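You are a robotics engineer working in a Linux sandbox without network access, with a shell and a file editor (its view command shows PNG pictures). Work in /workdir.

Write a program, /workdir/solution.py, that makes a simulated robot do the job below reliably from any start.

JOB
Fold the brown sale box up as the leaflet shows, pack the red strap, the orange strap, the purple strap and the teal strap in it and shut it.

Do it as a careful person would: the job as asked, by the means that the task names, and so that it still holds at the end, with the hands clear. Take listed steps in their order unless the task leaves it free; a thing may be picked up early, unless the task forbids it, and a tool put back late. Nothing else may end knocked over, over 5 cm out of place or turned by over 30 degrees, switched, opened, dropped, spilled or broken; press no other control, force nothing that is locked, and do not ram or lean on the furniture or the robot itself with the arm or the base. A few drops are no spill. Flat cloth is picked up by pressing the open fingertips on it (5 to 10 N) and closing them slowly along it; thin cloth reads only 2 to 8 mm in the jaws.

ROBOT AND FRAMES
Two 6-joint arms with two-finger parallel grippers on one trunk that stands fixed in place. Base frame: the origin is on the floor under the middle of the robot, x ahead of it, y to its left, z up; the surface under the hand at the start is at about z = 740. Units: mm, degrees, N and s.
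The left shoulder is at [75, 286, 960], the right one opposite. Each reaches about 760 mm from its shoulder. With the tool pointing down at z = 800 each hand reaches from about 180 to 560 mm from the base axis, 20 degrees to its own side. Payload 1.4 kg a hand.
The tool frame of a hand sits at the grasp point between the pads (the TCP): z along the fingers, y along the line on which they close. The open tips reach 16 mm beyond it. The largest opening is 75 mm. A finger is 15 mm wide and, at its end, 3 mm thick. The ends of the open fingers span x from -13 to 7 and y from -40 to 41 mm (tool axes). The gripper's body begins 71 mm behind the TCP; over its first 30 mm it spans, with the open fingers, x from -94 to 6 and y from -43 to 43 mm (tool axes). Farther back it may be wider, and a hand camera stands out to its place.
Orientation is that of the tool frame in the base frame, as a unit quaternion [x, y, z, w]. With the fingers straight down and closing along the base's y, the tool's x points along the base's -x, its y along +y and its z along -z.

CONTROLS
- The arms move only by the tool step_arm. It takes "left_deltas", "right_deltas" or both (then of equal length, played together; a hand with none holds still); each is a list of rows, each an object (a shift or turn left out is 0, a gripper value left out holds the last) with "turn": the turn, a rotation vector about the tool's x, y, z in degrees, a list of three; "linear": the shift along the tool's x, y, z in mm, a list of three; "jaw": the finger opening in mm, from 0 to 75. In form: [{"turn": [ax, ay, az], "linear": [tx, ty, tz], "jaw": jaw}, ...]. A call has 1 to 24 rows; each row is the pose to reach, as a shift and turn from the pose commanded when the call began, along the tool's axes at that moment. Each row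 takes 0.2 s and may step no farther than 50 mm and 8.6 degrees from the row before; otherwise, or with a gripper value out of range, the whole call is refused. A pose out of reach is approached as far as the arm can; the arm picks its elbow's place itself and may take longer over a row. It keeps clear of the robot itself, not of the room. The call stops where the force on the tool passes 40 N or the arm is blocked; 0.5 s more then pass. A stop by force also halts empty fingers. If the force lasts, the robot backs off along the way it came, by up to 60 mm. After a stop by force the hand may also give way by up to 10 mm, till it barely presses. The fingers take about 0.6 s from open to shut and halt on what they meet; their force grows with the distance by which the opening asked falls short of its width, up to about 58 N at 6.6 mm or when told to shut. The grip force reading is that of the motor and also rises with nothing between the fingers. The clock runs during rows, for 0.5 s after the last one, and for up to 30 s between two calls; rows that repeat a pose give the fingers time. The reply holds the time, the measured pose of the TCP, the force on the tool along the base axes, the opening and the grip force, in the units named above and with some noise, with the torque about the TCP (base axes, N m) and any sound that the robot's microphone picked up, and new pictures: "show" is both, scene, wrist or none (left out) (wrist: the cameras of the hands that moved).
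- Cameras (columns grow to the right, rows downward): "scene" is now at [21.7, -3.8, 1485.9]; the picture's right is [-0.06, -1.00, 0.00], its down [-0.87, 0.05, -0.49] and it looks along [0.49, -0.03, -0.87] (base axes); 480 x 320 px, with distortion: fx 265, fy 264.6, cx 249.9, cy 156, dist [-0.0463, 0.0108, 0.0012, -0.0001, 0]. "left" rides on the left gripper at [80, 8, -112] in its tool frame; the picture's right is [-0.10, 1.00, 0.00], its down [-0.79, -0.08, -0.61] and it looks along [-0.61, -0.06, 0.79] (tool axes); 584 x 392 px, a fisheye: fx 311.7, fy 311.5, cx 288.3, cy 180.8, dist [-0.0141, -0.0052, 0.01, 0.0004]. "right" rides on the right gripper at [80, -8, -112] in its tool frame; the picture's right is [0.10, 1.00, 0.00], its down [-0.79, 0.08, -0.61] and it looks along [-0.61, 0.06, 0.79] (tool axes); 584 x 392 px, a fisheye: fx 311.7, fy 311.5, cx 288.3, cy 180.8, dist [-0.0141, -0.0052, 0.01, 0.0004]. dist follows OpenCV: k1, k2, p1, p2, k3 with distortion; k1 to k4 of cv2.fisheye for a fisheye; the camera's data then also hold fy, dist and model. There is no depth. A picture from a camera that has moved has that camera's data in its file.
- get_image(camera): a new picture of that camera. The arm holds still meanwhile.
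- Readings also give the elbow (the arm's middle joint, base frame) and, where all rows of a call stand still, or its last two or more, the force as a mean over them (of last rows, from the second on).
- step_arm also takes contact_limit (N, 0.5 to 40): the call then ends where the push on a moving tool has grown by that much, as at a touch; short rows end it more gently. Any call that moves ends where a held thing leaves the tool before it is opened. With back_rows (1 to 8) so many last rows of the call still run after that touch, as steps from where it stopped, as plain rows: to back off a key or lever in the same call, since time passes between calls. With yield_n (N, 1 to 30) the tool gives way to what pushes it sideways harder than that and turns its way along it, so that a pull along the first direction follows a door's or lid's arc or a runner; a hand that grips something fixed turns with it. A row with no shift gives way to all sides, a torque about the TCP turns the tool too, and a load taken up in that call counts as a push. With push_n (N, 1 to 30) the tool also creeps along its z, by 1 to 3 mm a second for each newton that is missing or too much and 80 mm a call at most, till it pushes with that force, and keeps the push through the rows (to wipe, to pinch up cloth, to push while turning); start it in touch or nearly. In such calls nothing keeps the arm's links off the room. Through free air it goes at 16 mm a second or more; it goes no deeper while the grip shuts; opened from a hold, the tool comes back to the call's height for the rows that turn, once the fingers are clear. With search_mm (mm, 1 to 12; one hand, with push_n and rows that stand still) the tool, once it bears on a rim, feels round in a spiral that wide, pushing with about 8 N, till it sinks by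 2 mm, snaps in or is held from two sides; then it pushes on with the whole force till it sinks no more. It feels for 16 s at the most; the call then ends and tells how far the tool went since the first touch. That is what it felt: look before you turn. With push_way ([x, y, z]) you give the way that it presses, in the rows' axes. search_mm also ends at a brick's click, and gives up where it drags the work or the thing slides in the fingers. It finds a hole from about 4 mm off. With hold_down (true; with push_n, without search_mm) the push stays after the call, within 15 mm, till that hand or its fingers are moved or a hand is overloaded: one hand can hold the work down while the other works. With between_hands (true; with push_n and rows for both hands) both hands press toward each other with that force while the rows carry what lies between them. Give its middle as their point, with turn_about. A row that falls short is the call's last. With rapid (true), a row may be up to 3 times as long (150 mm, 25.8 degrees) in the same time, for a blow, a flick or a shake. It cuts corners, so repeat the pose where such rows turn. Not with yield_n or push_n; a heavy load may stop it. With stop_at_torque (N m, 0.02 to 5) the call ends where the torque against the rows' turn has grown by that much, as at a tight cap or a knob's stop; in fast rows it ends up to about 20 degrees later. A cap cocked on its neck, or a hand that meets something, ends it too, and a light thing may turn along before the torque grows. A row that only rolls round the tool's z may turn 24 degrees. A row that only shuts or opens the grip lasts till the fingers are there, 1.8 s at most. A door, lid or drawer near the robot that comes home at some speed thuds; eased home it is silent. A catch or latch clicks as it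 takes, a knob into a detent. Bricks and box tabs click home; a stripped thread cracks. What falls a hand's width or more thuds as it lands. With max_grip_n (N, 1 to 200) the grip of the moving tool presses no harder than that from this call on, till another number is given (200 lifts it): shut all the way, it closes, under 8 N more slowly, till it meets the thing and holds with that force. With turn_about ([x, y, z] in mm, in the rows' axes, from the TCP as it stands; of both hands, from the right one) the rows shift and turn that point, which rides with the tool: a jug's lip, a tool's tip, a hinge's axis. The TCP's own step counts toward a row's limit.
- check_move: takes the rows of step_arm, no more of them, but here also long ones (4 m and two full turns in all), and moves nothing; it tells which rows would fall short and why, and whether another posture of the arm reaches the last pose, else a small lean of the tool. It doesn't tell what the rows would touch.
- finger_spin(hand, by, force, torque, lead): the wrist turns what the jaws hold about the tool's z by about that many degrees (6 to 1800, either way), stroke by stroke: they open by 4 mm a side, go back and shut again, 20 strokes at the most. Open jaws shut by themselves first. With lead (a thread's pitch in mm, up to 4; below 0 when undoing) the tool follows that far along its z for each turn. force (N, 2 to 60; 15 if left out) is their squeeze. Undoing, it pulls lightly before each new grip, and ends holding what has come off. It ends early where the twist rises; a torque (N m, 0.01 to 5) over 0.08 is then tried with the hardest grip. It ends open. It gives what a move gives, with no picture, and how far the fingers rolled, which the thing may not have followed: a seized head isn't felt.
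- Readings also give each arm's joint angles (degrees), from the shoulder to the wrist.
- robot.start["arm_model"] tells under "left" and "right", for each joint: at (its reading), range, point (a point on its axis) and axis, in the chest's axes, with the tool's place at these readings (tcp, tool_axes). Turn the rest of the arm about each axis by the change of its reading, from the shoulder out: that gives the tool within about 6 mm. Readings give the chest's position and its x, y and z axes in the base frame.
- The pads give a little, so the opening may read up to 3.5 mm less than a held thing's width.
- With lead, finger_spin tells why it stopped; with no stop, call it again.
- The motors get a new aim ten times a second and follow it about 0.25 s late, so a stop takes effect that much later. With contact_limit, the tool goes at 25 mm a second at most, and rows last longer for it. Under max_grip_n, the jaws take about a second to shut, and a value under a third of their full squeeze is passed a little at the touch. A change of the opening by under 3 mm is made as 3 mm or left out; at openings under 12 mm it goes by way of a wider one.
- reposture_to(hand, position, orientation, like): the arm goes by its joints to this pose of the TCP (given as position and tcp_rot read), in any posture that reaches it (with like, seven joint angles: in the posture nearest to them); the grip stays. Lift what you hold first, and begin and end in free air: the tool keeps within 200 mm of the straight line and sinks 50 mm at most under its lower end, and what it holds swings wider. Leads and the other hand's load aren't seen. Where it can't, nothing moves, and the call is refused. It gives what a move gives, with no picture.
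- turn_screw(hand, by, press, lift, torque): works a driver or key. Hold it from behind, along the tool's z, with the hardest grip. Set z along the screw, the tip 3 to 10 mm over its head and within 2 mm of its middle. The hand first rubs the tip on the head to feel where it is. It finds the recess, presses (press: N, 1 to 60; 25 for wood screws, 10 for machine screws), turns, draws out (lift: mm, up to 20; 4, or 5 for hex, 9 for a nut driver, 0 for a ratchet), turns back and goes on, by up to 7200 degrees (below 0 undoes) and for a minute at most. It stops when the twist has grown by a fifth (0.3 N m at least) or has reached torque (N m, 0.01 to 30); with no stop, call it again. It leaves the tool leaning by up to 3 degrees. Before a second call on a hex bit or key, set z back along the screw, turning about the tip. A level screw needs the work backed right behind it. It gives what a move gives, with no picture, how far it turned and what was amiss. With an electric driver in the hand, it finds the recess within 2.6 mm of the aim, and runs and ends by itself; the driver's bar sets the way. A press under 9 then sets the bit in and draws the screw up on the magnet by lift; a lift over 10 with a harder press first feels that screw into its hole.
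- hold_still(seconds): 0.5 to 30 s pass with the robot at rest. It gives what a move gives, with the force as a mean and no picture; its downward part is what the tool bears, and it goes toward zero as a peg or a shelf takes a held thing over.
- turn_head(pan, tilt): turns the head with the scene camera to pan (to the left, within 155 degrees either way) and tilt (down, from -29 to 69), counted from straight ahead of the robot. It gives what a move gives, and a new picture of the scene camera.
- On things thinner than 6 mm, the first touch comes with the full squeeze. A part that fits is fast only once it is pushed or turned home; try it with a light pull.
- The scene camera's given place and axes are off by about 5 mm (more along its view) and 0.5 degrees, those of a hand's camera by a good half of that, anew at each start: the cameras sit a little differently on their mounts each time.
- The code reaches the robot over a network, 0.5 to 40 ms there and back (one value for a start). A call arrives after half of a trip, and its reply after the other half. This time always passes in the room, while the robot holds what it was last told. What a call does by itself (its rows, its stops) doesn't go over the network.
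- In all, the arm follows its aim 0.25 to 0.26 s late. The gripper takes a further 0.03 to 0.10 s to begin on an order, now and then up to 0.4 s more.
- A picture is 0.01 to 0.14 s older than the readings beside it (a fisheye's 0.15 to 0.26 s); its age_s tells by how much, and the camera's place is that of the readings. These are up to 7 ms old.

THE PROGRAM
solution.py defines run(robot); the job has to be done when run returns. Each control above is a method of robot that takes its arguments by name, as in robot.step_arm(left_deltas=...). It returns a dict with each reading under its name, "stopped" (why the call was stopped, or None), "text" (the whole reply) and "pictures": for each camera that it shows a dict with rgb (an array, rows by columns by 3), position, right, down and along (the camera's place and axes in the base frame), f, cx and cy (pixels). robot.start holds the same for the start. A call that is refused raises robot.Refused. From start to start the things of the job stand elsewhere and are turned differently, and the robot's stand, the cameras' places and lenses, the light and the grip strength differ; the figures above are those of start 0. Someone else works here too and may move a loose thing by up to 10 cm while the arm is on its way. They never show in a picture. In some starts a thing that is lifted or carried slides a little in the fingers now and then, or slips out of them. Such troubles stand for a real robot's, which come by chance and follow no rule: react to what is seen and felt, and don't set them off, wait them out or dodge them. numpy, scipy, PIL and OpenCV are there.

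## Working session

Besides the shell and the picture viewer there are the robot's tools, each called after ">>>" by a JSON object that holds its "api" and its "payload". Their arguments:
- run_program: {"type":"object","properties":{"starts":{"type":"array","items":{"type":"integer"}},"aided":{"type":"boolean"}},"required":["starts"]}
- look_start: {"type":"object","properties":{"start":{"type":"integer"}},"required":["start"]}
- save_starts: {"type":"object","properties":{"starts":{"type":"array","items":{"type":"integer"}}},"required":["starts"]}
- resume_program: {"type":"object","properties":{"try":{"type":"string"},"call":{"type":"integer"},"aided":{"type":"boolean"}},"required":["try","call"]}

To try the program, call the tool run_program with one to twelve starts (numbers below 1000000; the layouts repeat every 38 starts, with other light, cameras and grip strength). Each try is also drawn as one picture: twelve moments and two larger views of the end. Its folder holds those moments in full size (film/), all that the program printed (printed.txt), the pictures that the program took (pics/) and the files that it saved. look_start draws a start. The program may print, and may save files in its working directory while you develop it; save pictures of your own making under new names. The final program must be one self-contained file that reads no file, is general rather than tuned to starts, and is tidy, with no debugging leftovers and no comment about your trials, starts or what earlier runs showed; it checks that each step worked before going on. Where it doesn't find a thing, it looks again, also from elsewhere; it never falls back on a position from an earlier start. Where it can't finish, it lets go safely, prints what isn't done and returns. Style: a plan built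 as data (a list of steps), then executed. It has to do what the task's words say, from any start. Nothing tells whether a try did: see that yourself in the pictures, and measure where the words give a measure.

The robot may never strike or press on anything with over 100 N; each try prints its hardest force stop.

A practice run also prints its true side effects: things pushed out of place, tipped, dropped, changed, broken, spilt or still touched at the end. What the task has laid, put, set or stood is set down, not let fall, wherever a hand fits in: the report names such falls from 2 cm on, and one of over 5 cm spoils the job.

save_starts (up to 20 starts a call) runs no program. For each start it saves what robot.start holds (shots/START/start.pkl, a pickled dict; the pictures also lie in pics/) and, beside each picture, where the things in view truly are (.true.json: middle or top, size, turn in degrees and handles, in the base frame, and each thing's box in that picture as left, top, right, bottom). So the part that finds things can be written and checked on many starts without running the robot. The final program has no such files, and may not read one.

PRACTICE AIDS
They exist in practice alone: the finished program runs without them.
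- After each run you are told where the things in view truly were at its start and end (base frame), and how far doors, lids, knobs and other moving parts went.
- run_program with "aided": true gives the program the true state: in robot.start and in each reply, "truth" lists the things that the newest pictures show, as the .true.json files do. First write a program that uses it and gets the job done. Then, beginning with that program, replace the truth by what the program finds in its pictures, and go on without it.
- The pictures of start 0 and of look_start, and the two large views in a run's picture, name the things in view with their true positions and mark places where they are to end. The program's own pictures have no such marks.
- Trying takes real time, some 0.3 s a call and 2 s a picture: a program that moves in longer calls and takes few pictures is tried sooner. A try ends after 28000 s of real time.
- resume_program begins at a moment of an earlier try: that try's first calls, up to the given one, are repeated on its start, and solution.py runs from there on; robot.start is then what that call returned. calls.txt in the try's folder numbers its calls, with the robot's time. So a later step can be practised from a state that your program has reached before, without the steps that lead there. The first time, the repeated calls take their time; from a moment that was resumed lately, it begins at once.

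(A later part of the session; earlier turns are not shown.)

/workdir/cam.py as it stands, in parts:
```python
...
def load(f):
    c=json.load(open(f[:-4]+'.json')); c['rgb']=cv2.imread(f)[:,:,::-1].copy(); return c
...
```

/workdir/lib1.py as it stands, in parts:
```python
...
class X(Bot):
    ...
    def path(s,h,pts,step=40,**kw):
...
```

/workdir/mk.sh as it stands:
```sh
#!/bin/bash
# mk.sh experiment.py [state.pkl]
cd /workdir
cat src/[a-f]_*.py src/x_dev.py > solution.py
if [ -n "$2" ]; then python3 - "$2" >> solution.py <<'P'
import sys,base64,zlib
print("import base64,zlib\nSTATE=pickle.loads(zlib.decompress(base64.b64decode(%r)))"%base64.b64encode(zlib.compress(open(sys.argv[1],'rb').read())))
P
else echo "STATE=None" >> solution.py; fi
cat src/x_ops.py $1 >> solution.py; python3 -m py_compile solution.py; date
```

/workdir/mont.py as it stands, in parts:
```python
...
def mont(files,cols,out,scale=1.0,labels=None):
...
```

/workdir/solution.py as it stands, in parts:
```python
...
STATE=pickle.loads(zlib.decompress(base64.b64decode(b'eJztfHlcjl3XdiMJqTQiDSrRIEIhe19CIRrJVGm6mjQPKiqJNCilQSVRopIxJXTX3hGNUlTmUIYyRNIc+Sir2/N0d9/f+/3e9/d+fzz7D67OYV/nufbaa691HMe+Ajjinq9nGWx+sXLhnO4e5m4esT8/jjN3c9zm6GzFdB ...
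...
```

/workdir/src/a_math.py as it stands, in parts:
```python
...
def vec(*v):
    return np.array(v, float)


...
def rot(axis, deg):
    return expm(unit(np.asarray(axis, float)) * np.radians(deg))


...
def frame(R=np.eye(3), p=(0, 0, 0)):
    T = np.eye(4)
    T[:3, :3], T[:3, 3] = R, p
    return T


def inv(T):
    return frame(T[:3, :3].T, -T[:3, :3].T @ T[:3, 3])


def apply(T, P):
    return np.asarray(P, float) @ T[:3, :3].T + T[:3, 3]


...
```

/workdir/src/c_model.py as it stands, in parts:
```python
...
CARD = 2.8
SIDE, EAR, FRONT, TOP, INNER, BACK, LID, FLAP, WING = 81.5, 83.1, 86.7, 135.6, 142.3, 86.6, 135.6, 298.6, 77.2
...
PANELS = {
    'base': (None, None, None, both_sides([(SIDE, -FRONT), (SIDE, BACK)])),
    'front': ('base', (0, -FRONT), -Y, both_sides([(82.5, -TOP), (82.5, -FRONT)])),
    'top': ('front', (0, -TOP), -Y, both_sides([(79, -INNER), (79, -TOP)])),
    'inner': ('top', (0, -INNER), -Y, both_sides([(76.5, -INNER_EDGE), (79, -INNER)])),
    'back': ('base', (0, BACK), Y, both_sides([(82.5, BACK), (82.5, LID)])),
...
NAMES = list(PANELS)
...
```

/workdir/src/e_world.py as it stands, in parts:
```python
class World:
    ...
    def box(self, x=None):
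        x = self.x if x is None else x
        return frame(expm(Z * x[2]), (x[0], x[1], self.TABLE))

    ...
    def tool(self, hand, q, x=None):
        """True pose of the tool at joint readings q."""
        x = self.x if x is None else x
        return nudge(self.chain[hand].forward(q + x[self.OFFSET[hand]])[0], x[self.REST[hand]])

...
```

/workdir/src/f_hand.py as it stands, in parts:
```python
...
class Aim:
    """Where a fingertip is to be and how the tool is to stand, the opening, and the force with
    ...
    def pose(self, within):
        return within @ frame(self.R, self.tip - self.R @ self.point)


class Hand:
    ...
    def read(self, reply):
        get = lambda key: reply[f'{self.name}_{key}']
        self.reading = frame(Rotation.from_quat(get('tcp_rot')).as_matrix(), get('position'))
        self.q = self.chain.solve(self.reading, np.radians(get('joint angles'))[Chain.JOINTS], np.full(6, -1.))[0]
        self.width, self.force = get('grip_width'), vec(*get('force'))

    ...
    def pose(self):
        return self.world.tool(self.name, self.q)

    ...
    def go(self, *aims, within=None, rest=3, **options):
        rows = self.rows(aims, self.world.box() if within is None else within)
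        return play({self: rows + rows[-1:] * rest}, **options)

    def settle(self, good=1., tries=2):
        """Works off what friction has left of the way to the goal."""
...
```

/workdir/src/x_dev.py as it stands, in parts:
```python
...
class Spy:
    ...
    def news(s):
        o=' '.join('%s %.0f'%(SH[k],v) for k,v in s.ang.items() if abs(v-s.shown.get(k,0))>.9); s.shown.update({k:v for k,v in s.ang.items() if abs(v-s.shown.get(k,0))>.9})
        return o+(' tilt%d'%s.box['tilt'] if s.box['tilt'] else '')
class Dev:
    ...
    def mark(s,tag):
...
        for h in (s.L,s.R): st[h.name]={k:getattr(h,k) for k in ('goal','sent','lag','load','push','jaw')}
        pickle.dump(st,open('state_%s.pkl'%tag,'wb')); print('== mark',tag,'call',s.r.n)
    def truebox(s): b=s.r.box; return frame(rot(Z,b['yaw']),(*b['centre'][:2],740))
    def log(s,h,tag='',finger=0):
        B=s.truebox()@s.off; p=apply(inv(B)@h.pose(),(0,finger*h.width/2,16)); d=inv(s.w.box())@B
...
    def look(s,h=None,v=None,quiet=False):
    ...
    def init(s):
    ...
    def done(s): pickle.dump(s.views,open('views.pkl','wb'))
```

```bash
cd /workdir && cat src/f_hand.py src/x_dev.py src/x_ops.py; cat e.py; cat reach.py
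```

```text
class Trouble(Exception):
    """A step that did not work."""


class Aim:
    """Where a fingertip is to be and how the tool is to stand, the opening, and the force with
    which the tip is to press.  finger: -1 or 1 for the tip on that side of the tool's y, 0 for
    the point between the tips.  span: the opening that the jaws will truly have, if it differs."""

    def __init__(self, tip, R, jaw, finger=0, push=(0, 0, 0), span=None, speed=200):
        self.tip, self.R, self.jaw, self.push, self.speed = vec(*tip), R, jaw, vec(*push), speed
        self.point = vec(0, finger * (jaw if span is None else span) / 2, 16)

    def pose(self, within):
        return within @ frame(self.R, self.tip - self.R @ self.point)


class Hand:
    """Moves one arm to true poses: its joint offsets, friction and softness are made up for."""
    LAG = np.radians([.2, .8, .6, .55, .48, .42])
    STIFF = vec(80, 80, 80, 10, 10, 10) * 1000

    def __init__(self, robot, world, name):
        self.robot, self.world, self.name, self.chain = robot, world, name, world.chain[name]
        self.read(robot.start)
        self.jaw = 75.
        self.restart()

    def read(self, reply):
        get = lambda key: reply[f'{self.name}_{key}']
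        self.reading = frame(Rotation.from_quat(get('tcp_rot')).as_matrix(), get('position'))
        self.q = self.chain.solve(self.reading, np.radians(get('joint angles'))[Chain.JOINTS], np.full(6, -1.))[0]
        self.width, self.force = get('grip_width'), vec(*get('force'))

    def restart(self):
        self.goal, self.sent, self.lag = self.q, self.q, np.zeros(6)
        self.load, self.push = np.zeros(6), np.zeros(3)

    def pose(self):
        return self.world.tool(self.name, self.q)

    def rows(self, aims, within):
        """Joint commands and openings that lead through the aims."""
        rows = []
        for aim in aims:
            start, end = self.world.tool(self.name, self.goal), aim.pose(within)
            a, b, turn = apply(start, aim.point), apply(end, aim.point), gap(end, start)[3:]
            first, change = self.push, within[:3, :3] @ aim.push - self.push
            count = int(np.ceil(max(1, 5 * np.linalg.norm(b - a) / aim.speed, np.linalg.norm(change) / 8,
                                    np.degrees(np.linalg.norm(turn)) / min(7, aim.speed / 10))))
            for part in np.arange(1, count + 1) / count:
                R = expm(turn * part) @ start[:3, :3]
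                q, room = self.world.joints(self.name, frame(R, a + (b - a) * part - R @ aim.point), self.goal)
                if room < -8:
                    self.goal, self.push = self.sent - self.lag - self.load, first
                    raise Trouble(f'the {self.name} hand does not reach that far')
                self.push = first + change * part
                load = self.chain.forward(q)[1].T @ np.r_[self.push, np.cross(R @ aim.point, self.push)] / self.STIFF
                self.lag = np.clip(self.lag + 3 * (q + load - self.goal - self.load), -self.LAG, self.LAG)
                self.goal, self.load, self.jaw = q, load, aim.jaw
                rows.append((q + load + self.lag, self.jaw))
        return rows

    def go(self, *aims, within=None, rest=3, **options):
        rows = self.rows(aims, self.world.box() if within is None else within)
        return play({self: rows + rows[-1:] * rest}, **options)

    def settle(self, good=1., tries=2):
        """Works off what friction has left of the way to the goal."""
        for _ in range(tries):
            J, short, lag = self.chain.forward(self.q)[1], self.goal - self.q, self.sent - self.q
            if np.linalg.norm(J[:3] @ short) < good:
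                break
            way, matters = np.sign(short), np.abs(short) * np.linalg.norm(J[:3], axis=0) > .4
            self.lag = np.where(matters, way * np.maximum(way * lag, .8 * self.LAG), lag - short)
            play({self: [(self.goal + self.lag, self.jaw)] * 3})

    def view(self):
        return Picture(self.robot.get_image(camera=self.name)['pictures'][self.name], self)


def play(rows, **options):
    """Sends joint commands for one hand or both; returns why they were cut short, or None."""
    poses = {}
    for hand, commands in rows.items():
        poses[hand], last = [], hand.sent
        for q, jaw in commands:
            d = gap(hand.chain.forward(q)[0], hand.chain.forward(last)[0])
            count = int(max(np.linalg.norm(d[:3]) / 48, np.degrees(np.linalg.norm(d[3:])) / 8.3)) + 1
            poses[hand] += [(last + (q - last) * k / count, jaw) for k in range(1, count + 1)]
            last = q
    length = max(map(len, poses.values()))
    for first in range(0, length, 24):
        deltas = {}
        for hand, commands in poses.items():
            part = (commands + commands[-1:] * length)[first:min(first + 24, length)]
            back = inv(hand.chain.forward(hand.sent)[0])
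            steps = [(back @ hand.chain.forward(q)[0], jaw) for q, jaw in part]
            deltas[hand.name + '_deltas'] = [
                dict(linear=D[:3, 3].tolist(), turn=np.degrees(logm(D[:3, :3])).tolist(), jaw=float(jaw))
                for D, jaw in steps]
            hand.sent = part[-1][0]
        reply = hand.robot.step_arm(**deltas, **options)
        cut = reply['stopped'] or next((line for line in reply['text'].split('\n') if 'out of reach' in line), None)
        for hand in rows:
            hand.read(reply)
            if cut:
                hand.restart()
        if cut:
            return cut
    return None


import pickle
np.set_printoptions(precision=1,suppress=True,linewidth=200)
TN={'left side':'side-','right side':'side+','left front ear':'front ear-','right front ear':'front ear+','left back ear':'back ear-','right back ear':'back ear+','front wall':'front','wall top':'top','inner wall':'inner','back wall':'back','lid':'lid','left lid wing':'wing-','right lid wing':'wing+','lid flap':'flap'}
SH=dict(zip(TN.values(),'S- S+ FE- FE+ BE- BE+ F T I B L W- W+ FL'.split()))
class Spy:
    def __init__(s,robot):
        s.r=robot; s.start=robot.start; s.Refused=robot.Refused; s.ang={}; s.box=None; s.n=0; s.note(robot.start); s.shown={}; s.things={}
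    def note(s,r):
        for t in r.get('truth',[]):
            n=t['name'][15:]
            if t['name']=='brown sale box': s.box=t
            elif n in TN and 'now' in t: s.ang[TN[n]]=t['now']
        for l in r.get('text','').split('\n'):
            if any(w in l for w in ('reach','sound','heard','click','thud','crack')): print('   !!',l[:170])
        if r.get('stopped'): print('   !! stop',r['stopped'])
    def __getattr__(s,k):
        def f(**kw):
            r=getattr(s.r,k)(**kw); s.n+=1; s.note(r); s.last=r; return r
        return f
    def news(s):
        o=' '.join('%s %.0f'%(SH[k],v) for k,v in s.ang.items() if abs(v-s.shown.get(k,0))>.9); s.shown.update({k:v for k,v in s.ang.items() if abs(v-s.shown.get(k,0))>.9})
        return o+(' tilt%d'%s.box['tilt'] if s.box['tilt'] else '')
class Dev:
    def __init__(s,robot,state=None):
        old=pickle.load(open(state,'rb')) if isinstance(state,str) else state
        if old: robot.start.update({k:v for k,v in old['start'].items() if k not in robot.start})
        s.r=Spy(robot); s.w=World(robot.start); s.L,s.R=[Hand(s.r,s.w,h) for h in HANDS]; s.views=[]
        if old:
            s.w.__dict__.update(old['w']); s.r.n=old['n']; s.r.ang={**old['ang'],**s.r.ang}; s.r.box=s.r.box or old['box']
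            for h in (s.L,s.R): h.__dict__.update(old[h.name])
        else: s.w.x[:3]=*s.r.box['centre'][:2],np.radians(s.r.box['yaw'])
        s.off=old.get('off',inv(s.truebox())@s.w.box()) if old else np.eye(4)
    def mark(s,tag):
        st=dict(start={k:s.r.start[k] for k in ('arm_model','chest axes','chest position')},w={k:v for k,v in s.w.__dict__.items() if k!='chain'},off=s.off,n=s.r.n,ang=s.r.ang,box=s.r.box)
        for h in (s.L,s.R): st[h.name]={k:getattr(h,k) for k in ('goal','sent','lag','load','push','jaw')}
        pickle.dump(st,open('state_%s.pkl'%tag,'wb')); print('== mark',tag,'call',s.r.n)
    def truebox(s): b=s.r.box; return frame(rot(Z,b['yaw']),(*b['centre'][:2],740))
    def log(s,h,tag='',finger=0):
        B=s.truebox()@s.off; p=apply(inv(B)@h.pose(),(0,finger*h.width/2,16)); d=inv(s.w.box())@B
        print('%s %s tip %s F%s w%.0f g%.0f | box%+.0f%+.0f%+.0f° %s'%(tag,h.name[0],p,(B[:3,:3].T@h.force).round(0),h.width,s.r.last.get(h.name+'_grasp_force',0),d[0,3],d[1,3],np.degrees(logm(d[:3,:3])[2]),s.r.news()))
    def look(s,h=None,v=None,quiet=False):
        v=v or (h.view() if h else Picture(s.r.get_image(camera='scene')['pictures']['scene']))
        B=s.truebox()@s.off; d=inv(s.w.box())@B
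        if np.linalg.norm(d[:2,3])>4 or abs(logm(d[:3,:3])[2])>.03: s.w.x[:3]=*B[:2,3],logm(B[:3,:3])[2]
        s.w.loosen()
        for k,a in s.r.ang.items(): s.w.expect(k,a,.5)
        sh=s.w.update(v); s.views.append((v.data,v.hand,s.w.camera(v)[0],s.w.box(),s.w.angles()))
        s.off=inv(s.truebox())@s.w.box(); d=inv(s.off)
        if not quiet or sh<.7: print('  look',v.hand,'%.2f'%sh,'box',s.w.x[:2],'%.1f'%np.degrees(s.w.x[2]),'err',d[:2,3],'%.1f'%np.degrees(logm(d[:3,:3])[2]),s.r.news())
    def park(s,h):
        sg=1 if h.name=='left' else -1
        p=apply(h.pose(),(0,0,16))
        if p[2]<860: h.go(Aim((p[0],p[1],870),h.pose()[:3,:3],h.jaw),within=np.eye(4),rest=0)
        h.go(Aim((270,sg*330,960),tool(-sg*20),75),within=np.eye(4),rest=0)
    def init(s):
        for h in (s.L,s.R): s.park(h)
        s.look(quiet=True); o=s.w.box()[:3,3]
        for h,sg in ((s.L,-1),(s.R,1)):
            vs=[]
            for p,R in (((-30,-sg*110,140),tool(0,0,0)),((-20,-sg*70,90),tool(sg*80,sg*60,15)),((0,-sg*90,90),tool(-sg*40,sg*30,20))):
                h.go(Aim(o+p,R,75),within=np.eye(4)); vs.append(h.view())
            s.w.calibrate_mount(vs)
            for v in vs: s.look(v=v,quiet=True)
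            print(h.name,'mount',s.w.mount[h.name][:3],'off',np.degrees(s.w.x[World.OFFSET[h.name]]))
            s.park(h)
    def done(s): pickle.dump(s.views,open('views.pkl','wb'))

def stroke(D,h,c,n,d,R0,script,press=26,hover=50,th0=-3.5,tag=''):
    f=-int(np.sign(R0[:,1]@n)); Rt=lambda a:rot(np.cross(n,Z),a)@R0; p=c-d*n+CARD*Z; F=-press*Z
    h.go(Aim(p+hover*Z,Rt(th0),75,f)); D.look(h,quiet=True)
    h.go(Aim(p+6*Z,Rt(th0),75,f,speed=80)); h.settle()
    h.go(Aim(p,Rt(th0),75,f,speed=30),Aim(p,Rt(th0),75,f,F),rest=1); out=tag+' d%d'%d
    for a,span,grip,rest in script:
        h.go(Aim(p,Rt(a),0,f,F,span=span,speed=70),max_grip_n=grip,rest=rest); out+=' | %d: w%.0f x%.0f %s'%(a,h.width,(c-apply(inv(D.truebox()@D.off)@h.pose(),(0,f*h.width/2,16)))@n,D.r.news())
    h.go(*[Aim(p,Rt(a),x,f,F) for x in np.linspace(h.width+4,75,3)],Aim(p,Rt(0),75,f,F*.5),Aim(p+hover*Z,Rt(0),75,f,speed=100),rest=1); print(out,'| rest',D.r.news())

def side(D,h,s,R0,y=-20):
    c=vec(s*SIDE,y,0); n=s*X
    stroke(D,h,c,n,20,R0,[(-3.5,66,12,3),(27,60,12,0)])
    stroke(D,h,c,n,21,R0,[(-3.5,65,12,3),(27,56,12,0)])
    stroke(D,h,c,n,26,R0,[(-2,66,10,3),(15,50,10,4),(15,30,10,4),(25,20,18,10)],th0=-2,hover=60)

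def hold(D,h,p,R,force=12,jaw=75):
    h.go(Aim(vec(*p,80),R,jaw)); D.look(h,quiet=True); h.go(Aim(vec(*p,8),R,jaw,speed=100)); h.settle(2)
    h.go(Aim(vec(*p,CARD),R,jaw,speed=30),Aim(vec(*p,CARD),R,jaw,0,-force*Z),rest=1)
def unhold(D,h,z=90):
    T=inv(D.w.box())@h.pose(); p=apply(T,(0,0,16)); h.go(Aim(vec(p[0],p[1],z),T[:3,:3],h.jaw,speed=100),rest=0)

def ear(D,h,s,e,R,z=14,r=36,end=150):
    c=vec(s*(SIDE+2),e*EAR,z); at=lambda a,r=r:c+r*(e*Y*np.cos(np.radians(a))-s*X*np.sin(np.radians(a)))
    h.go(Aim(at(-40)+60*Z,R,0)); h.go(Aim(at(-40),R,0,speed=100),rest=0)
    out='ear'
    for a in (30,90,120,end):
        a0={30:-40,90:30,120:90,end:120}[a]
        h.go(*[Aim(at(x),R,0,speed=70) for x in np.linspace(a0,a,4)[1:]],rest=1); out+=' | %d %s'%(a,D.r.news())
    h.go(*[Aim(at(x),R,0,speed=100) for x in (120,90,60,40)],Aim(at(40)+60*Z,R,0)); D.log(h,out+' |')
import re
def probe(D,h,Ts):
    back=inv(h.chain.forward(h.sent)[0]); rows=[dict(linear=(back@T)[:3,3].tolist(),turn=np.degrees(logm((back@T)[:3,:3])).tolist(),jaw=75.) for T in Ts]
    r=D.r.r.check_move(**{h.name+'_deltas':rows}); m=re.search(r'row (\d+): ([^;]*)',r['text'])
    return (int(m.group(1)),m.group(2)) if m else (None,'')
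def run(robot):
    D=Dev(robot,STATE); h=D.R
    for y in (-130,0):
      for az,tw,t in ((90,0,0),(0,0,0),(-60,0,0),(90,0,30),(90,180,25),(0,0,30),(90,90,30)):
        R=tool(az,tw,t); o=[]
        for z in (-30,0,40,100):
            xs=np.arange(400,160,-10)[:23]; xs=np.minimum(xs,400 if tw!=180 else 300)
            Ts=[Aim((xs[0],y,860),R,75).pose(np.eye(4))]+[Aim((x,y,740+z),R,75).pose(np.eye(4)) for x in xs]
            k,why=probe(D,h,Ts); o.append('%s %s'%(xs[k-2] if k and k>1 else k,why[-9:]))
        print(y,(az,tw,t),o)
import glob
exec(''.join(open(f).read() for f in sorted(glob.glob('src/[a-f]_*.py'))))
import pickle
np.set_printoptions(precision=1,suppress=True,linewidth=200)
st=pickle.load(open('shots/4/start.pkl','rb')); W=World(st)
if __name__=='__main__':
  for az in (-70,0,90,150):
    for tilt in (-20,0,20,40):
        o=[]
        for z in (0,60,200):
            rs=[r for r in range(100,800,10) if W.joints('right',Aim((60+r,-300,740+z),tool(az,0,tilt),0).pose(np.eye(4)))[1]>2]
            o.append((min(rs),max(rs)) if rs else None)
        print(az,tilt,o)
```

```bash
cd /workdir && ls start0/pics shots/4 shots/4/pics v | head -80; ls runs | tail -30; cat mont.py show.py tk.py | head -120
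```

```text
shots/4:
pics
start.pkl

shots/4/pics:
000_left.json
000_left.png
000_left.true.json
000_right.json
000_right.png
000_right.true.json
000_scene.json
000_scene.png
000_scene.true.json

start0/pics:
000_left.json
000_left.png
000_right.json
000_right.png
000_scene.json
000_scene.png

v:
a.png
b.png
blank.npy
cal.pkl
003_start0
004_start0
005_start4
006_start4
007_start4
008_start4
009_start4
010_start4
011_start4
012_start4
013_start4
014_start15
015_start4
016_start4
017_start4
018_start4
019_start4
020_start13
020_start4
021_start4
022_start4
023_start13
024_start13
025_start13
026_start13
027_start13
028_start13
029_start13
import sys,cv2,numpy as np
def mont(files,cols,out,scale=1.0,labels=None):
    ims=[cv2.imread(f) if isinstance(f,str) else f for f in files]
    ims=[cv2.resize(i,None,fx=scale,fy=scale,interpolation=cv2.INTER_CUBIC if scale>1 else cv2.INTER_AREA) for i in ims]
    h=max(i.shape[0] for i in ims); w=max(i.shape[1] for i in ims)
    rows=(len(ims)+cols-1)//cols
    M=np.zeros((rows*h,cols*w,3),np.uint8)
    for k,i in enumerate(ims):
        if labels: cv2.putText(i,str(labels[k]),(4,16),0,0.55,(0,255,255),2)
        M[k//cols*h:k//cols*h+i.shape[0],k%cols*w:k%cols*w+i.shape[1]]=i
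    cv2.imwrite(out,M)
if __name__=='__main__':
    out,cols,scale=sys.argv[1],int(sys.argv[2]),float(sys.argv[3])
    fs=sys.argv[4:]
    mont(fs,cols,out,scale,[f.split('/')[-1][:-4] for f in fs])
import sys,glob,cv2,os
from mont import mont
# usage: show.py run cam idx-slice cols scale [crop x0,y0,x1,y1]
run=sys.argv[1]; run=sorted(glob.glob('runs/*'))[-1] if run=='-' else glob.glob('runs/'+run+'*')[0]
fs=[f for f in sorted(glob.glob(run+'/pics/*.png'),key=lambda f:int(os.path.basename(f).split('_')[0])) if any(c in os.path.basename(f) for c in sys.argv[2].split(','))]
sel=sys.argv[3]
fs=eval('fs[%s]'%sel) if ':' in sel else [fs[int(i)] for i in sel.split(',')]
ims=[cv2.imread(f) for f in fs]
if len(sys.argv)>6:
    x0,y0,x1,y1=map(int,sys.argv[6].split(',')); ims=[i[y0:y1,x0:x1] for i in ims]
mont(ims,int(sys.argv[4]),'v/a.png',float(sys.argv[5]),[os.path.basename(f)[:-4] for f in fs])
exec(open('src/a_math.py').read()+open('src/b_kin.py').read()+open('src/c_model.py').read()+open('src/d_view.py').read())
import pickle
np.set_printoptions(precision=2,suppress=True,linewidth=160)
def rim(pic,cam,angles):
    panels=placed(angles); Ts=np.array([panels[n] for n in NAMES])[MARK_PANEL]
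    P=np.einsum('nij,nj->ni',Ts[:,:3,:3],MARKS)+Ts[:,:3,3]; out=np.einsum('nij,nj->ni',Ts[:,:3,:3],MARK_OUT); up=Ts[:,:3,2]
    eye=cam[:3,3]; side=unit(np.cross(np.cross(up,out),P-eye)); side*=np.sign((side*out).sum(1))[:,None]
    P=P+up*(CARD/2*np.sign((side*up).sum(1)))[:,None]
    dist=np.linalg.norm(P-eye,axis=1)
    beyond,_=first_hit(panels,eye,P+side*(dist*.003)[:,None]); far,_=first_hit(panels,eye,P+side*(dist*.02)[:,None])
    keep=(beyond<0)&(far<0)
    return P[keep],side[keep],np.flatnonzero(keep)
def find(pic,cam,P,side,reach):
    C=inv(cam); uv=pic.project(apply(C,P)); n=unit(pic.project(apply(C,P+side))-uv)
    ts=np.arange(-reach-4,reach+4.1,.5); S=uv[:,None]+n[:,None]*ts[:,None]
    b=pic.sample(pic.brown,S); l=pic.sample(pic.light,S)
    r=b[:,4:-12]-b[:,12:-4]; r[~(l[:,16:]>.5*l[:,:-16])|np.isnan(r)]=-1
    k=r.argmax(1); i=np.arange(len(k)); ok=(r[i,k]>.2)&(k>0)&(k<r.shape[1]-1)
    k=np.clip(k,1,r.shape[1]-2)
    # half level crossing
    seg=b[i[:,None],k[:,None]+np.arange(17)]; hi=seg[:,:3].mean(1); lo=seg[:,-3:].mean(1)
    fr=np.clip((seg[:,2:-2]-lo[:,None])/(hi-lo+1e-9)[:,None],0,1).sum(1)
    t=ts[k+2]+.5*(fr-.5); ok&=np.isfinite(t)&(hi-lo>.2)
    return uv+n*t[:,None],n,ok
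def fit(pic,cam,angles,reaches=(36,24,14,8,5,3,3)):
    cam0=cam.copy(); W=np.diag(1/vec(15,15,15,.06,.06,.06)**2)
    for reach in reaches:
        P,side,idx=rim(pic,cam,angles); Q,n,ok=find(pic,cam,P,side,reach)
        P,Q,n,idx,side=P[ok],Q[ok],n[ok],idx[ok],side[ok]
        if len(P)<15: return None
        f=lambda c:((pic.project(apply(inv(c),P))-Q)*n).sum(1)
        for it in range(4):
            e=f(cam); J=np.array([(f(nudge(cam,np.eye(6)[j]*h))-e)/h for j,h in enumerate([.1]*3+[1e-3]*3)]).T
            w=1/(1+(e/max(.7,reach/(2+it)))**2)/max(1,reach/4)**2
            H=J.T@(J*w[:,None])+W; cam=nudge(cam,-np.linalg.solve(H,J.T@(w*e)+W@gap(cam,cam0)))
    e=f(cam); px=((pic.project(apply(inv(cam),P+side))-pic.project(apply(inv(cam),P)))*n).sum(1)
    return cam,H,e,idx,px
def draw(pic,cam,angles,s=1):
    im=cv2.resize(pic.rgb[:,:,::-1].astype(np.uint8),None,fx=s,fy=s,interpolation=cv2.INTER_CUBIC)
    P,side,idx=rim(pic,cam,angles)
    for u in pic.project(apply(inv(cam),P)):
        if abs(u).max()<2000: cv2.circle(im,tuple(np.round((u+.5)*s-.5).astype(int)),1,(0,255,0),-1)
    return im
```

View /workdir/start0/pics/000_scene.png

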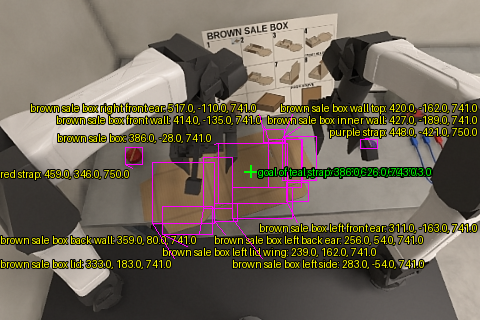

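```bash
cd /workdir && python3 - <<'E'
import json,glob
t=json.load(open('shots/4/pics/000_scene.true.json'))
print(type(t)); 
for x in (t if isinstance(t,list) else t['things']):
    if 'brown sale box ' not in x['name'] or 'lid' in x['name']: print(x)
names={}
for s in range(38):
    for f in glob.glob(f'shots/{s}/pics/*.true.json'):
        t=json.load(open(f))
        for x in (t if isinstance(t,list) else t['things']): names.setdefault(x['name'],set()).add(s)
print({k:len(v) for k,v in names.items() if 'box ' not in k})
E
ls runs/0{01,02,03,20}*; ls runs | head -5
```

```text
<class 'dict'>
{'name': 'brown sale box', 'centre': [377.0, -51.0, 741.0], 'size': [163.0, 173.0, 3.0], 'yaw': -4.0, 'tilt': 0, 'foot_top_z': [740.0, 743.0], 'box': [227, 132, 284, 180]}
{'name': 'red strap', 'centre': [252.0, 300.0, 750.0], 'size': [50.0, 50.0, 20.0], 'yaw': 112.0, 'tilt': 0, 'foot_top_z': [740.0, 760.0], 'box': [129, 194, 148, 212]}
{'name': 'orange strap', 'centre': [444.0, 344.0, 750.0], 'size': [50.0, 50.0, 20.0], 'yaw': 3.0, 'tilt': 0, 'foot_top_z': [740.0, 760.0], 'box': [122, 139, 140, 155]}
{'name': 'purple strap', 'centre': [552.0, -445.0, 750.0], 'size': [50.0, 50.0, 20.0], 'yaw': -88.0, 'tilt': 0, 'foot_top_z': [740.0, 760.0], 'box': [351, 94, 368, 109]}
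{'name': 'teal strap', 'centre': [548.0, -303.0, 750.0], 'size': [50.0, 50.0, 20.0], 'yaw': -80.0, 'tilt': 0, 'foot_top_z': [740.0, 760.0]}
{'name': 'brown sale box left lid wing', 'centre': [296.0, 175.0, 741.0], 'handles': [[283.0, 187.0, 741.0]], 'moves': 'turns', 'axis': [0.07, 1.0, 0.0], 'pivot': [315.0, 171.0, 741.0], 'now': 0.0, 'shut_open': [90.0, 0.0], 'box': [160, 180, 209, 194]}
{'name': 'brown sale box lid', 'centre': [391.0, 166.0, 741.0], 'moves': 'turns', 'axis': [1.0, -0.07, 0.0], 'pivot': [386.0, 84.0, 741.0], 'now': 0.0, 'shut_open': [90.0, 0.0], 'box': [158, 136, 212, 181]}
{'brown sale box': 38, 'red strap': 38, 'orange strap': 38, 'purple strap': 38, 'teal strap': 38, 'blue cable': 6, 'red cable': 6, 'blue plug': 3}
runs/003_start0:
calls.txt
film
film.png
pics
printed.txt
solution.py

runs/020_start13:
calls.txt
film
film.png
log.pkl
pics
printed.txt
solution.py

runs/020_start4:
calls.txt
film
film.png
log.pkl
pics
printed.txt
solution.py
003_start0
004_start0
005_start4
006_start4
007_start4ls: cannot access 'runs/001*': No such file or directory
ls: cannot access 'runs/002*': No such file or directory
```

```bash
cd /workdir && cat > lay.py <<'E'
from reach import *
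import json
def things(s):
    o={}
    for f in glob.glob(f'shots/{s}/pics/*.true.json'):
        t=json.load(open(f))
        for x in t['things']: o[x['name']]=x
    return o
if __name__=='__main__':
    t=json.load(open('shots/4/pics/000_scene.true.json')); print([k for k in t])
    ims=[]
    for s in range(38):
        T=things(s); im=np.full((200,300,3),255,np.uint8)
        px=lambda p:np.round(np.c_[150-np.asarray(p)[...,1].ravel()/4,220-np.asarray(p)[...,0].ravel()/4]).astype(np.int32)
        b=T['brown sale box']; B=frame(rot(Z,b['yaw']),(*b['centre'][:2],0))
        for n in NAMES: cv2.fillPoly(im,[px(apply(B,[(*c,0) for c in PANELS[n][3]]))],(90,140,190) if n!='base' else (40,80,130))
        C=frame(rot(Z,0 if abs(b['yaw'])<90 else 180),(np.clip(b['centre'][0]-50,385,460),b['centre'][1],0))
        for n in NAMES: cv2.polylines(im,[px(apply(C,[(*c,0) for c in PANELS[n][3]]))],True,(0,160,0))
        for n,c in (('red',(0,0,220)),('orange',(0,140,255)),('purple',(160,0,130)),('teal',(140,140,0))): cv2.circle(im,tuple(map(int,px(T[n+' strap']['centre'])[0])),6,c,-1)
        for n in T:
            if 'blue' in n or 'cable' in n: cv2.circle(im,tuple(map(int,px(T[n]['centre'])[0])),3,(0,0,0),-1)
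        cv2.line(im,(0,170),(300,170),(0,0,0)); cv2.rectangle(im,(0,0),(299,199),(128,128,128))
        cv2.putText(im,'%d: %d,%d,%d'%(s,*b['centre'][:2],b['yaw']),(3,192),0,.5,(0,0,0),1); ims.append(im)
    from mont import mont
    mont(ims,6,'v/a.png')
E
python3 lay.py
```

```text
['time_s', 'things']
```

View /workdir/v/a.png

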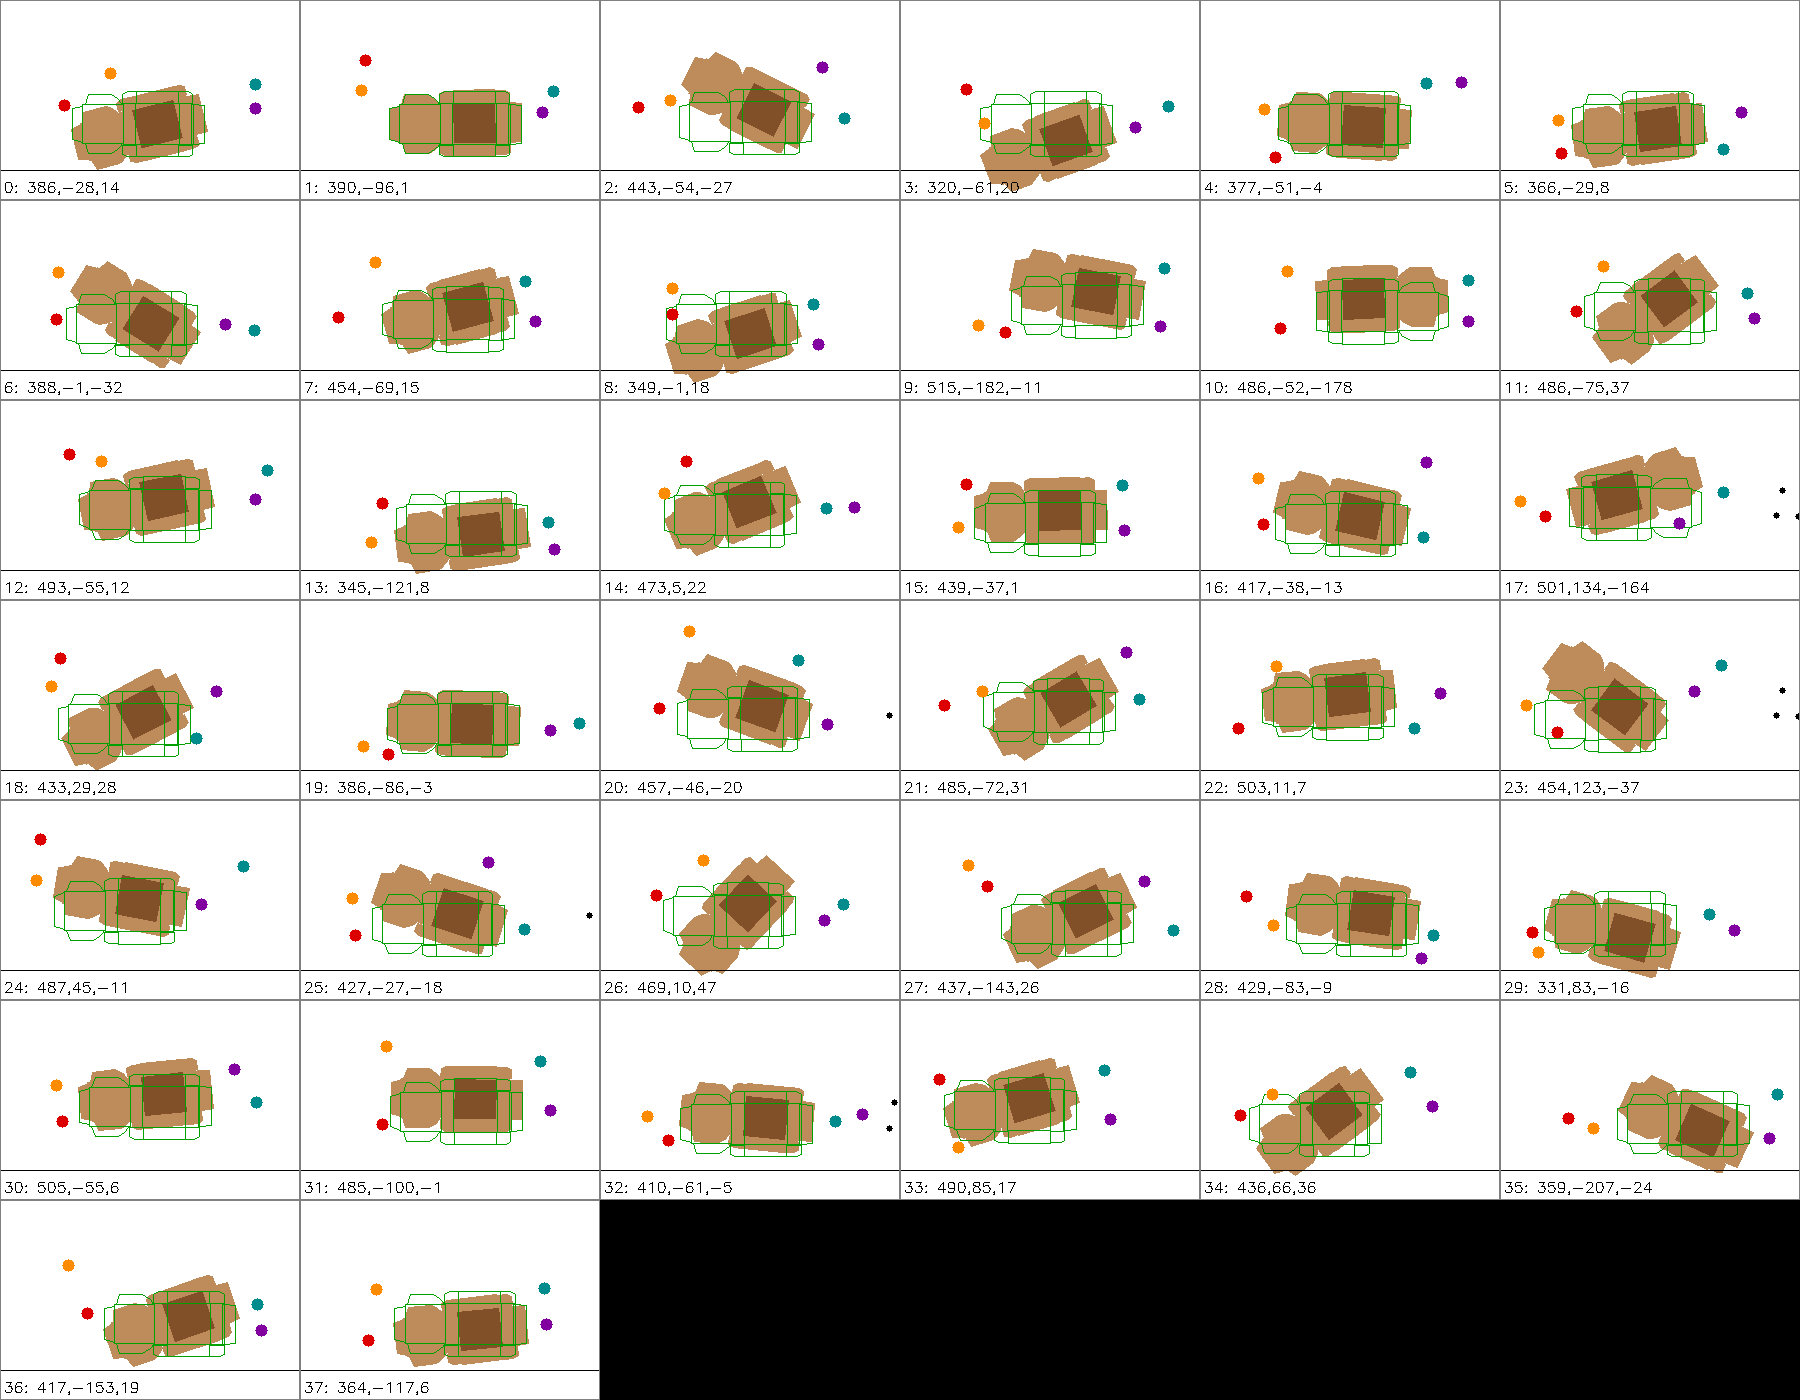

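```bash
cd /workdir && cat > src/x_ops.py <<'E'

def stroke(D,h,name,c,n,L,R0,goal=140,rest=None,press=26):
    rho=D.r.ang.get(name,0) if rest is None else rest
    cos=lambda a:np.cos(np.radians(a)); sin=lambda a:np.sin(np.radians(a))
    d=min(69.5-L*cos(rho)-(2 if rho>20 else 0),62); f=-int(np.sign(R0[:,1]@n)); Rt=lambda a:rot(np.cross(n,Z),a)@R0
    p=c-d*n+CARD*Z; F=-press*Z; th0=-3.5 if rho<5 else -2 if rho<30 else 0; hover=max(45,L*sin(rho)+22)
    s0=L*sin(rho+3)
    phi=lambda th:th+np.degrees(np.arcsin(min(.9,(s0+d*sin(th)+1.4)/L)))
    span=lambda th:d*cos(th)+L*cos(phi(th)-th)-1
    h.go(Aim(p+hover*Z,Rt(th0),75,f)); D.look(h,quiet=True)
    h.go(Aim(p+6*Z,Rt(th0),75,f,speed=80)); h.settle()
    h.go(Aim(p,Rt(th0),75,f,speed=30),Aim(p,Rt(th0),75,f,F),rest=1); out='%s d%d'%(name,d)
    def rep(a): return ' |%d w%.0f x%.0f %s'%(a,h.width,(c-apply(inv(D.truebox()@D.off)@h.pose(),(0,f*h.width/2,16)))@n,D.r.news())
    if rho<33:
        a=18 if rho<5 else 30
        h.go(Aim(p,Rt(th0),0,f,F,span=span(th0)),max_grip_n=12,rest=3); out+=rep(th0)
        h.go(*[Aim(p,Rt(x),0,f,F,span=span(x),speed=70) for x in np.linspace(th0,a,5)[1:]],rest=1); out+=rep(a)
    else:
        h.go(Aim(p,Rt(0),0,f,F,span=span(0)),max_grip_n=12,rest=1)
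        w=d*cos(18)+L*cos(62)
        h.go(*[Aim(p,Rt(x),w,f,F,span=s,speed=70) for x,s in zip((6,12,18),np.linspace(span(0),w,4)[1:])],rest=2); out+=rep(18)
        r=min(.6*d,26); path=[]
        for g in np.linspace(100,goal,max(2,int((goal-100)/12)+1)):
            u,z=d+r*cos(g)+CARD*sin(g),r*sin(g)-CARD*cos(g)-1.4
            path.append((np.degrees(np.arctan2(z,u)),np.hypot(u,z)))
        a,w=path[0]
        h.go(*[Aim(p,Rt(x),s,f,F,speed=70) for x,s in zip(np.linspace(18,a,5)[1:],np.linspace(h.width,w,5)[1:])],max_grip_n=18,rest=1); out+=rep(a)
        h.go(*[Aim(p,Rt(a),w,f,F,speed=70) for a,w in path[1:]],rest=4); a=path[-1][0]; out+=rep(a)
    h.go(*[Aim(p,Rt(a),x,f,F) for x in np.linspace(h.width+4,75,3)],Aim(p,Rt(0),75,f,F*.5),Aim(p+max(hover,L+18)*Z,Rt(0),75,f,speed=120),rest=1); print(out,'| rest',D.r.news())

def crease(D,h,name,c,n,L,R0,goal,want):
    for k in range(6):
        if D.r.ang.get(name,0)>=want: return
        stroke(D,h,name,c,n,L,R0,goal)

def hold(D,h,p,R,force=12,jaw=75):
    h.go(Aim(vec(*p,80),R,jaw)); D.look(h,quiet=True); h.go(Aim(vec(*p,8),R,jaw,speed=100)); h.settle(2)
    h.go(Aim(vec(*p,CARD),R,jaw,speed=30),Aim(vec(*p,CARD),R,jaw,0,-force*Z),rest=1)
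def unhold(D,h,z=90):
    T=inv(D.w.box())@h.pose(); p=apply(T,(0,0,16)); h.go(Aim(vec(p[0],p[1],z),T[:3,:3],h.jaw,speed=100),rest=0)

def ear(D,h,s,e,R,z=14,r=36,end=150):
    c=vec(s*(SIDE+2),e*EAR,z); at=lambda a,r=r:c+r*(e*Y*np.cos(np.radians(a))-s*X*np.sin(np.radians(a)))
    h.go(Aim(at(-40)+60*Z,R,0)); h.go(Aim(at(-40),R,0,speed=100),rest=0)
    out='ear'
    for a in (30,90,120,end):
        a0={30:-40,90:30,120:90,end:120}[a]
        h.go(*[Aim(at(x),R,0,speed=70) for x in np.linspace(a0,a,4)[1:]],rest=1); out+=' | %d %s'%(a,D.r.news())
    h.go(*[Aim(at(x),R,0,speed=100) for x in (120,90,60,40)],Aim(at(40)+60*Z,R,0)); D.log(h,out+' |')
E
cat > e.py <<'E'
def run(robot):
    D=Dev(robot,STATE); D.init(); D.mark('init'); h=D.R
    for s,m in ((1,'+'),(-1,'-')):
        crease(D,h,'side'+m,vec(s*SIDE,-20,0),s*X,49.5,tool(90),145,72); D.mark('side'+m)
    D.done()
E
./mk.sh e.py
```

```text
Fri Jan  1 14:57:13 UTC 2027
```

>>> {"api": "run_program", "payload": {"starts": [1], "aided": true}}

```text
start 1: the program ran to its end; ended at 196 s after 123 calls; force stops 1, the hardest at 40 N; side effects: none; picture: runs/030_start1/film.png
truly, at the start (base frame, mm): brown sale box middle [390.0, -96.0, 741.0], turned 1.0 degrees; red strap middle [642.0, 340.0, 750.0], turned 92.0 degrees; brown sale box inside top [390.0, -94.0, 743.0], turned 1.0 degrees; orange strap middle [520.0, 357.0, 750.0], turned -107.0 degrees; purple strap middle [430.0, -369.0, 750.0], turned 40.0 degrees; teal strap middle [517.0, -411.0, 750.0], turned 61.0 degrees; brown sale box left lid wing middle [289.0, 122.0, 741.0], turned to 0.0 degrees (shut 90.0, open 0.0); brown sale box lid middle [385.0, 121.0, 741.0], turned to 0.0 degrees (shut 90.0, open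 0.0); brown sale box left back ear middle [282.0, 12.0, 741.0], turned to 0.0 degrees (shut 90.0, open 0.0); brown sale box back wall middle [387.0, 15.0, 741.0], turned to -0.0 degrees (shut 90.0, open 0.0); brown sale box left front ear middle [287.0, -211.0, 741.0], turned to -0.0 degrees (shut 90.0, open 0.0); brown sale box front wall middle [393.0, -207.0, 741.0], turned to -0.0 degrees (shut 90.0, open 0.0); brown sale box wall top middle [394.0, -235.0, 741.0], turned to -0.0 degrees (shut 90.0, open 0.0); brown sale box inner wall middle [395.0, -263.0, 741.0], turned to 0.0 degrees (shut 90.0, open 0.0); brown sale box lid flap middle [382.0, 222.0, 741.0], turned to 0.0 degrees (shut 90.0, open 0.0); brown sale box left side middle [284.0, -99.0, 741.0], turned to -0.0 degrees (shut 90.0, open 0.0)
truly, at the end (base frame, mm): brown sale box middle [381.0, -88.0, 742.0], turned 1.0 degrees; red strap middle [642.0, 340.0, 750.0], turned 92.0 degrees; brown sale box inside top [381.0, -86.0, 743.0], turned 1.0 degrees; orange strap middle [520.0, 357.0, 750.0], turned -107.0 degrees; purple strap middle [430.0, -369.0, 750.0], turned 40.0 degrees; teal strap middle [517.0, -411.0, 750.0], turned 61.0 degrees; brown sale box left side middle [293.0, -89.0, 765.0], turned to 74.5 degrees (shut 90.0, open 0.0); brown sale box left front ear middle [294.0, -201.0, 765.0], turned to 0.1 degrees (shut 90.0, open 0.0); brown sale box front wall middle [382.0, -199.0, 742.0], turned to 0.0 degrees (shut 90.0, open 0.0); brown sale box left back ear middle [292.0, 22.0, 765.0], turned to 0.1 degrees (shut 90.0, open 0.0); brown sale box wall top middle [382.0, -227.0, 742.0], turned to -0.0 degrees (shut 90.0, open 0.0); brown sale box right side middle [469.0,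 -87.0, 765.0], turned to 74.7 degrees (shut 90.0, open 0.0); brown sale box back wall middle [380.0, 23.0, 742.0], turned to 0.0 degrees (shut 90.0, open 0.0); brown sale box inner wall middle [382.0, -255.0, 742.0], turned to -0.0 degrees (shut 90.0, open 0.0); brown sale box right front ear middle [470.0, -200.0, 765.0], turned to 0.1 degrees (shut 90.0, open 0.0); brown sale box right back ear middle [467.0, 23.0, 765.0], turned to 0.1 degrees (shut 90.0, open 0.0)
truly, parts that move: brown sale box left lid wing turns from 90 (shut) to 0 (open) degrees: 0 at the start, 0 to 0 on the way, 0 at the end; brown sale box lid turns from 90 (shut) to 0 (open) degrees: 0 at the start, 0 to 0 on the way, 0 at the end; brown sale box left back ear turns from 90 (shut) to 0 (open) degrees: 0 at the start, -9.9 to 0.3 on the way, 0.1 at the end; brown sale box back wall turns from 90 (shut) to 0 (open) degrees: -0 at the start, -0 to 0.2 on the way, 0 at the end; brown sale box left front ear turns from 90 (shut) to 0 (open) degrees: -0 at the start, -9.9 to 0.2 on the way, 0.1 at the end; brown sale box front wall turns from 90 (shut) to 0 (open) degrees: -0 at the start, -0 to 0.2 on the way, 0 at the end; brown sale box wall top turns from 90 (shut) to 0 (open) degrees: -0 at the start, -0 to -0 on the way, -0 at the end; brown sale box inner wall turns from 90 (shut) to 0 (open) degrees: 0 at the start, 0 to 0 on the way, -0 at the end
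left mount [-4.1 -2.8 -0.6] off [-0.1 -0.3  0.2 -2.4  0.5 -0.6]
right mount [-1.  -0.1  0.2] off [ 0.2 -0.1 -0.3 -1.6  0.7 -0.1]
== mark init call 19
side+ d20 |-3 w64 x16  |18 w60 x18 S+ 28 | rest S+ 8
side+ d20 |-2 w64 x19  |30 w51 x13 S+ 45 | rest S+ 21
   !! stop stopped in row 3 (right hand): the force on the tool passed its limit at 40 N (the readings are from after the stop); the commanded pose is now the measured one
side+ d21 |-2 w63 x21  |30 w45 x10 S+ 58 | rest S+ 28
side+ d23 |-2 w63 x24  |30 w41 x23 S+ 84 | rest S+ 41
side+ d29 |18 w51 x35 S+ 81 |29 w35 x36 S+ 108 |33 w21 x36 S+ 134 | rest S+ 69
  look right 0.56 box [385.5 -90.3] 0.6 err [-9.5 -0.6] -0.6 
side+ d49 |18 w70 x57 S+ 85 |27 w55 x58 S+ 107 |27 w34 x54 FE+ -10 S+ 140 BE+ -10 | rest FE+ 0 S+ 75 BE+ 0
== mark side+ call 74
side- d20 |-3 w70 x18  |18 w64 x17 S- 28 | rest S- 8
side- d20 |-2 w68 x19  |30 w58 x16 S- 52 | rest S- 23
side- d22 |-2 w66 x19  |30 w41 x7 S- 74 | rest S- 36
side- d27 |18 w51 x27 S- 78 |29 w33 x27 S- 108 |33 w19 x27 S- 133 | rest S- 69
side- d49 |18 w70 x51 S- 83 |27 w53 x51 S- 109 |27 w34 x50 BE- -10 FE- -10 S- 140 | rest BE- 0 FE- 0 S- 74
== mark side- call 123
```

```bash
cd /workdir && python3 - <<'E'
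s=open('src/x_ops.py').read()
s=s[:s.index('def ear(')]+'''
def ear(D,h,s,e,z=32,r=36,end=145):
    lean=(z+8)/np.tan(np.radians(D.r.ang['side+' if s>0 else 'side-']))
    c=vec(s*(SIDE+lean),e*EAR,z); at=lambda a,r=r:c+r*(e*Y*np.cos(np.radians(a))-s*X*np.sin(np.radians(a)))
    R=lambda a:tool(np.clip(-s*e*(90-a),-60,60))
    h.go(Aim(at(-35)+45*Z,R(0),0)); D.look(h,quiet=True); h.go(Aim(at(-35),R(0),0,speed=100),rest=0)
    out='ear'; a0=-35
    for a in (30,90,120,end):
        h.go(*[Aim(at(x),R(x),0,speed=70) for x in np.linspace(a0,a,4)[1:]],rest=1); out+=' | %d %s'%(a,D.r.news()); a0=a
    h.go(*[Aim(at(x),R(x),0,speed=100) for x in (110,80,50)],Aim(at(50)+45*Z,R(50),0)); D.log(h,out+' |')
'''
open('src/x_ops.py','w').write(s)
E
cat > e.py <<'E'
def run(robot):
    D=Dev(robot,STATE); L,R=D.L,D.R
    hold(D,L,(0,125),tool(-30))
    for s in (1,-1): ear(D,R,s,-1)
    unhold(D,L); D.mark('fe')
    hold(D,R,(0,-125),tool(30))
    for s in (1,-1): ear(D,L,s,1)
    unhold(D,R); D.mark('be')
    D.done()
E
./mk.sh e.py runs/030_start1/state_side-.pkl
```

```text
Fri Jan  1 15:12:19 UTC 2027
```

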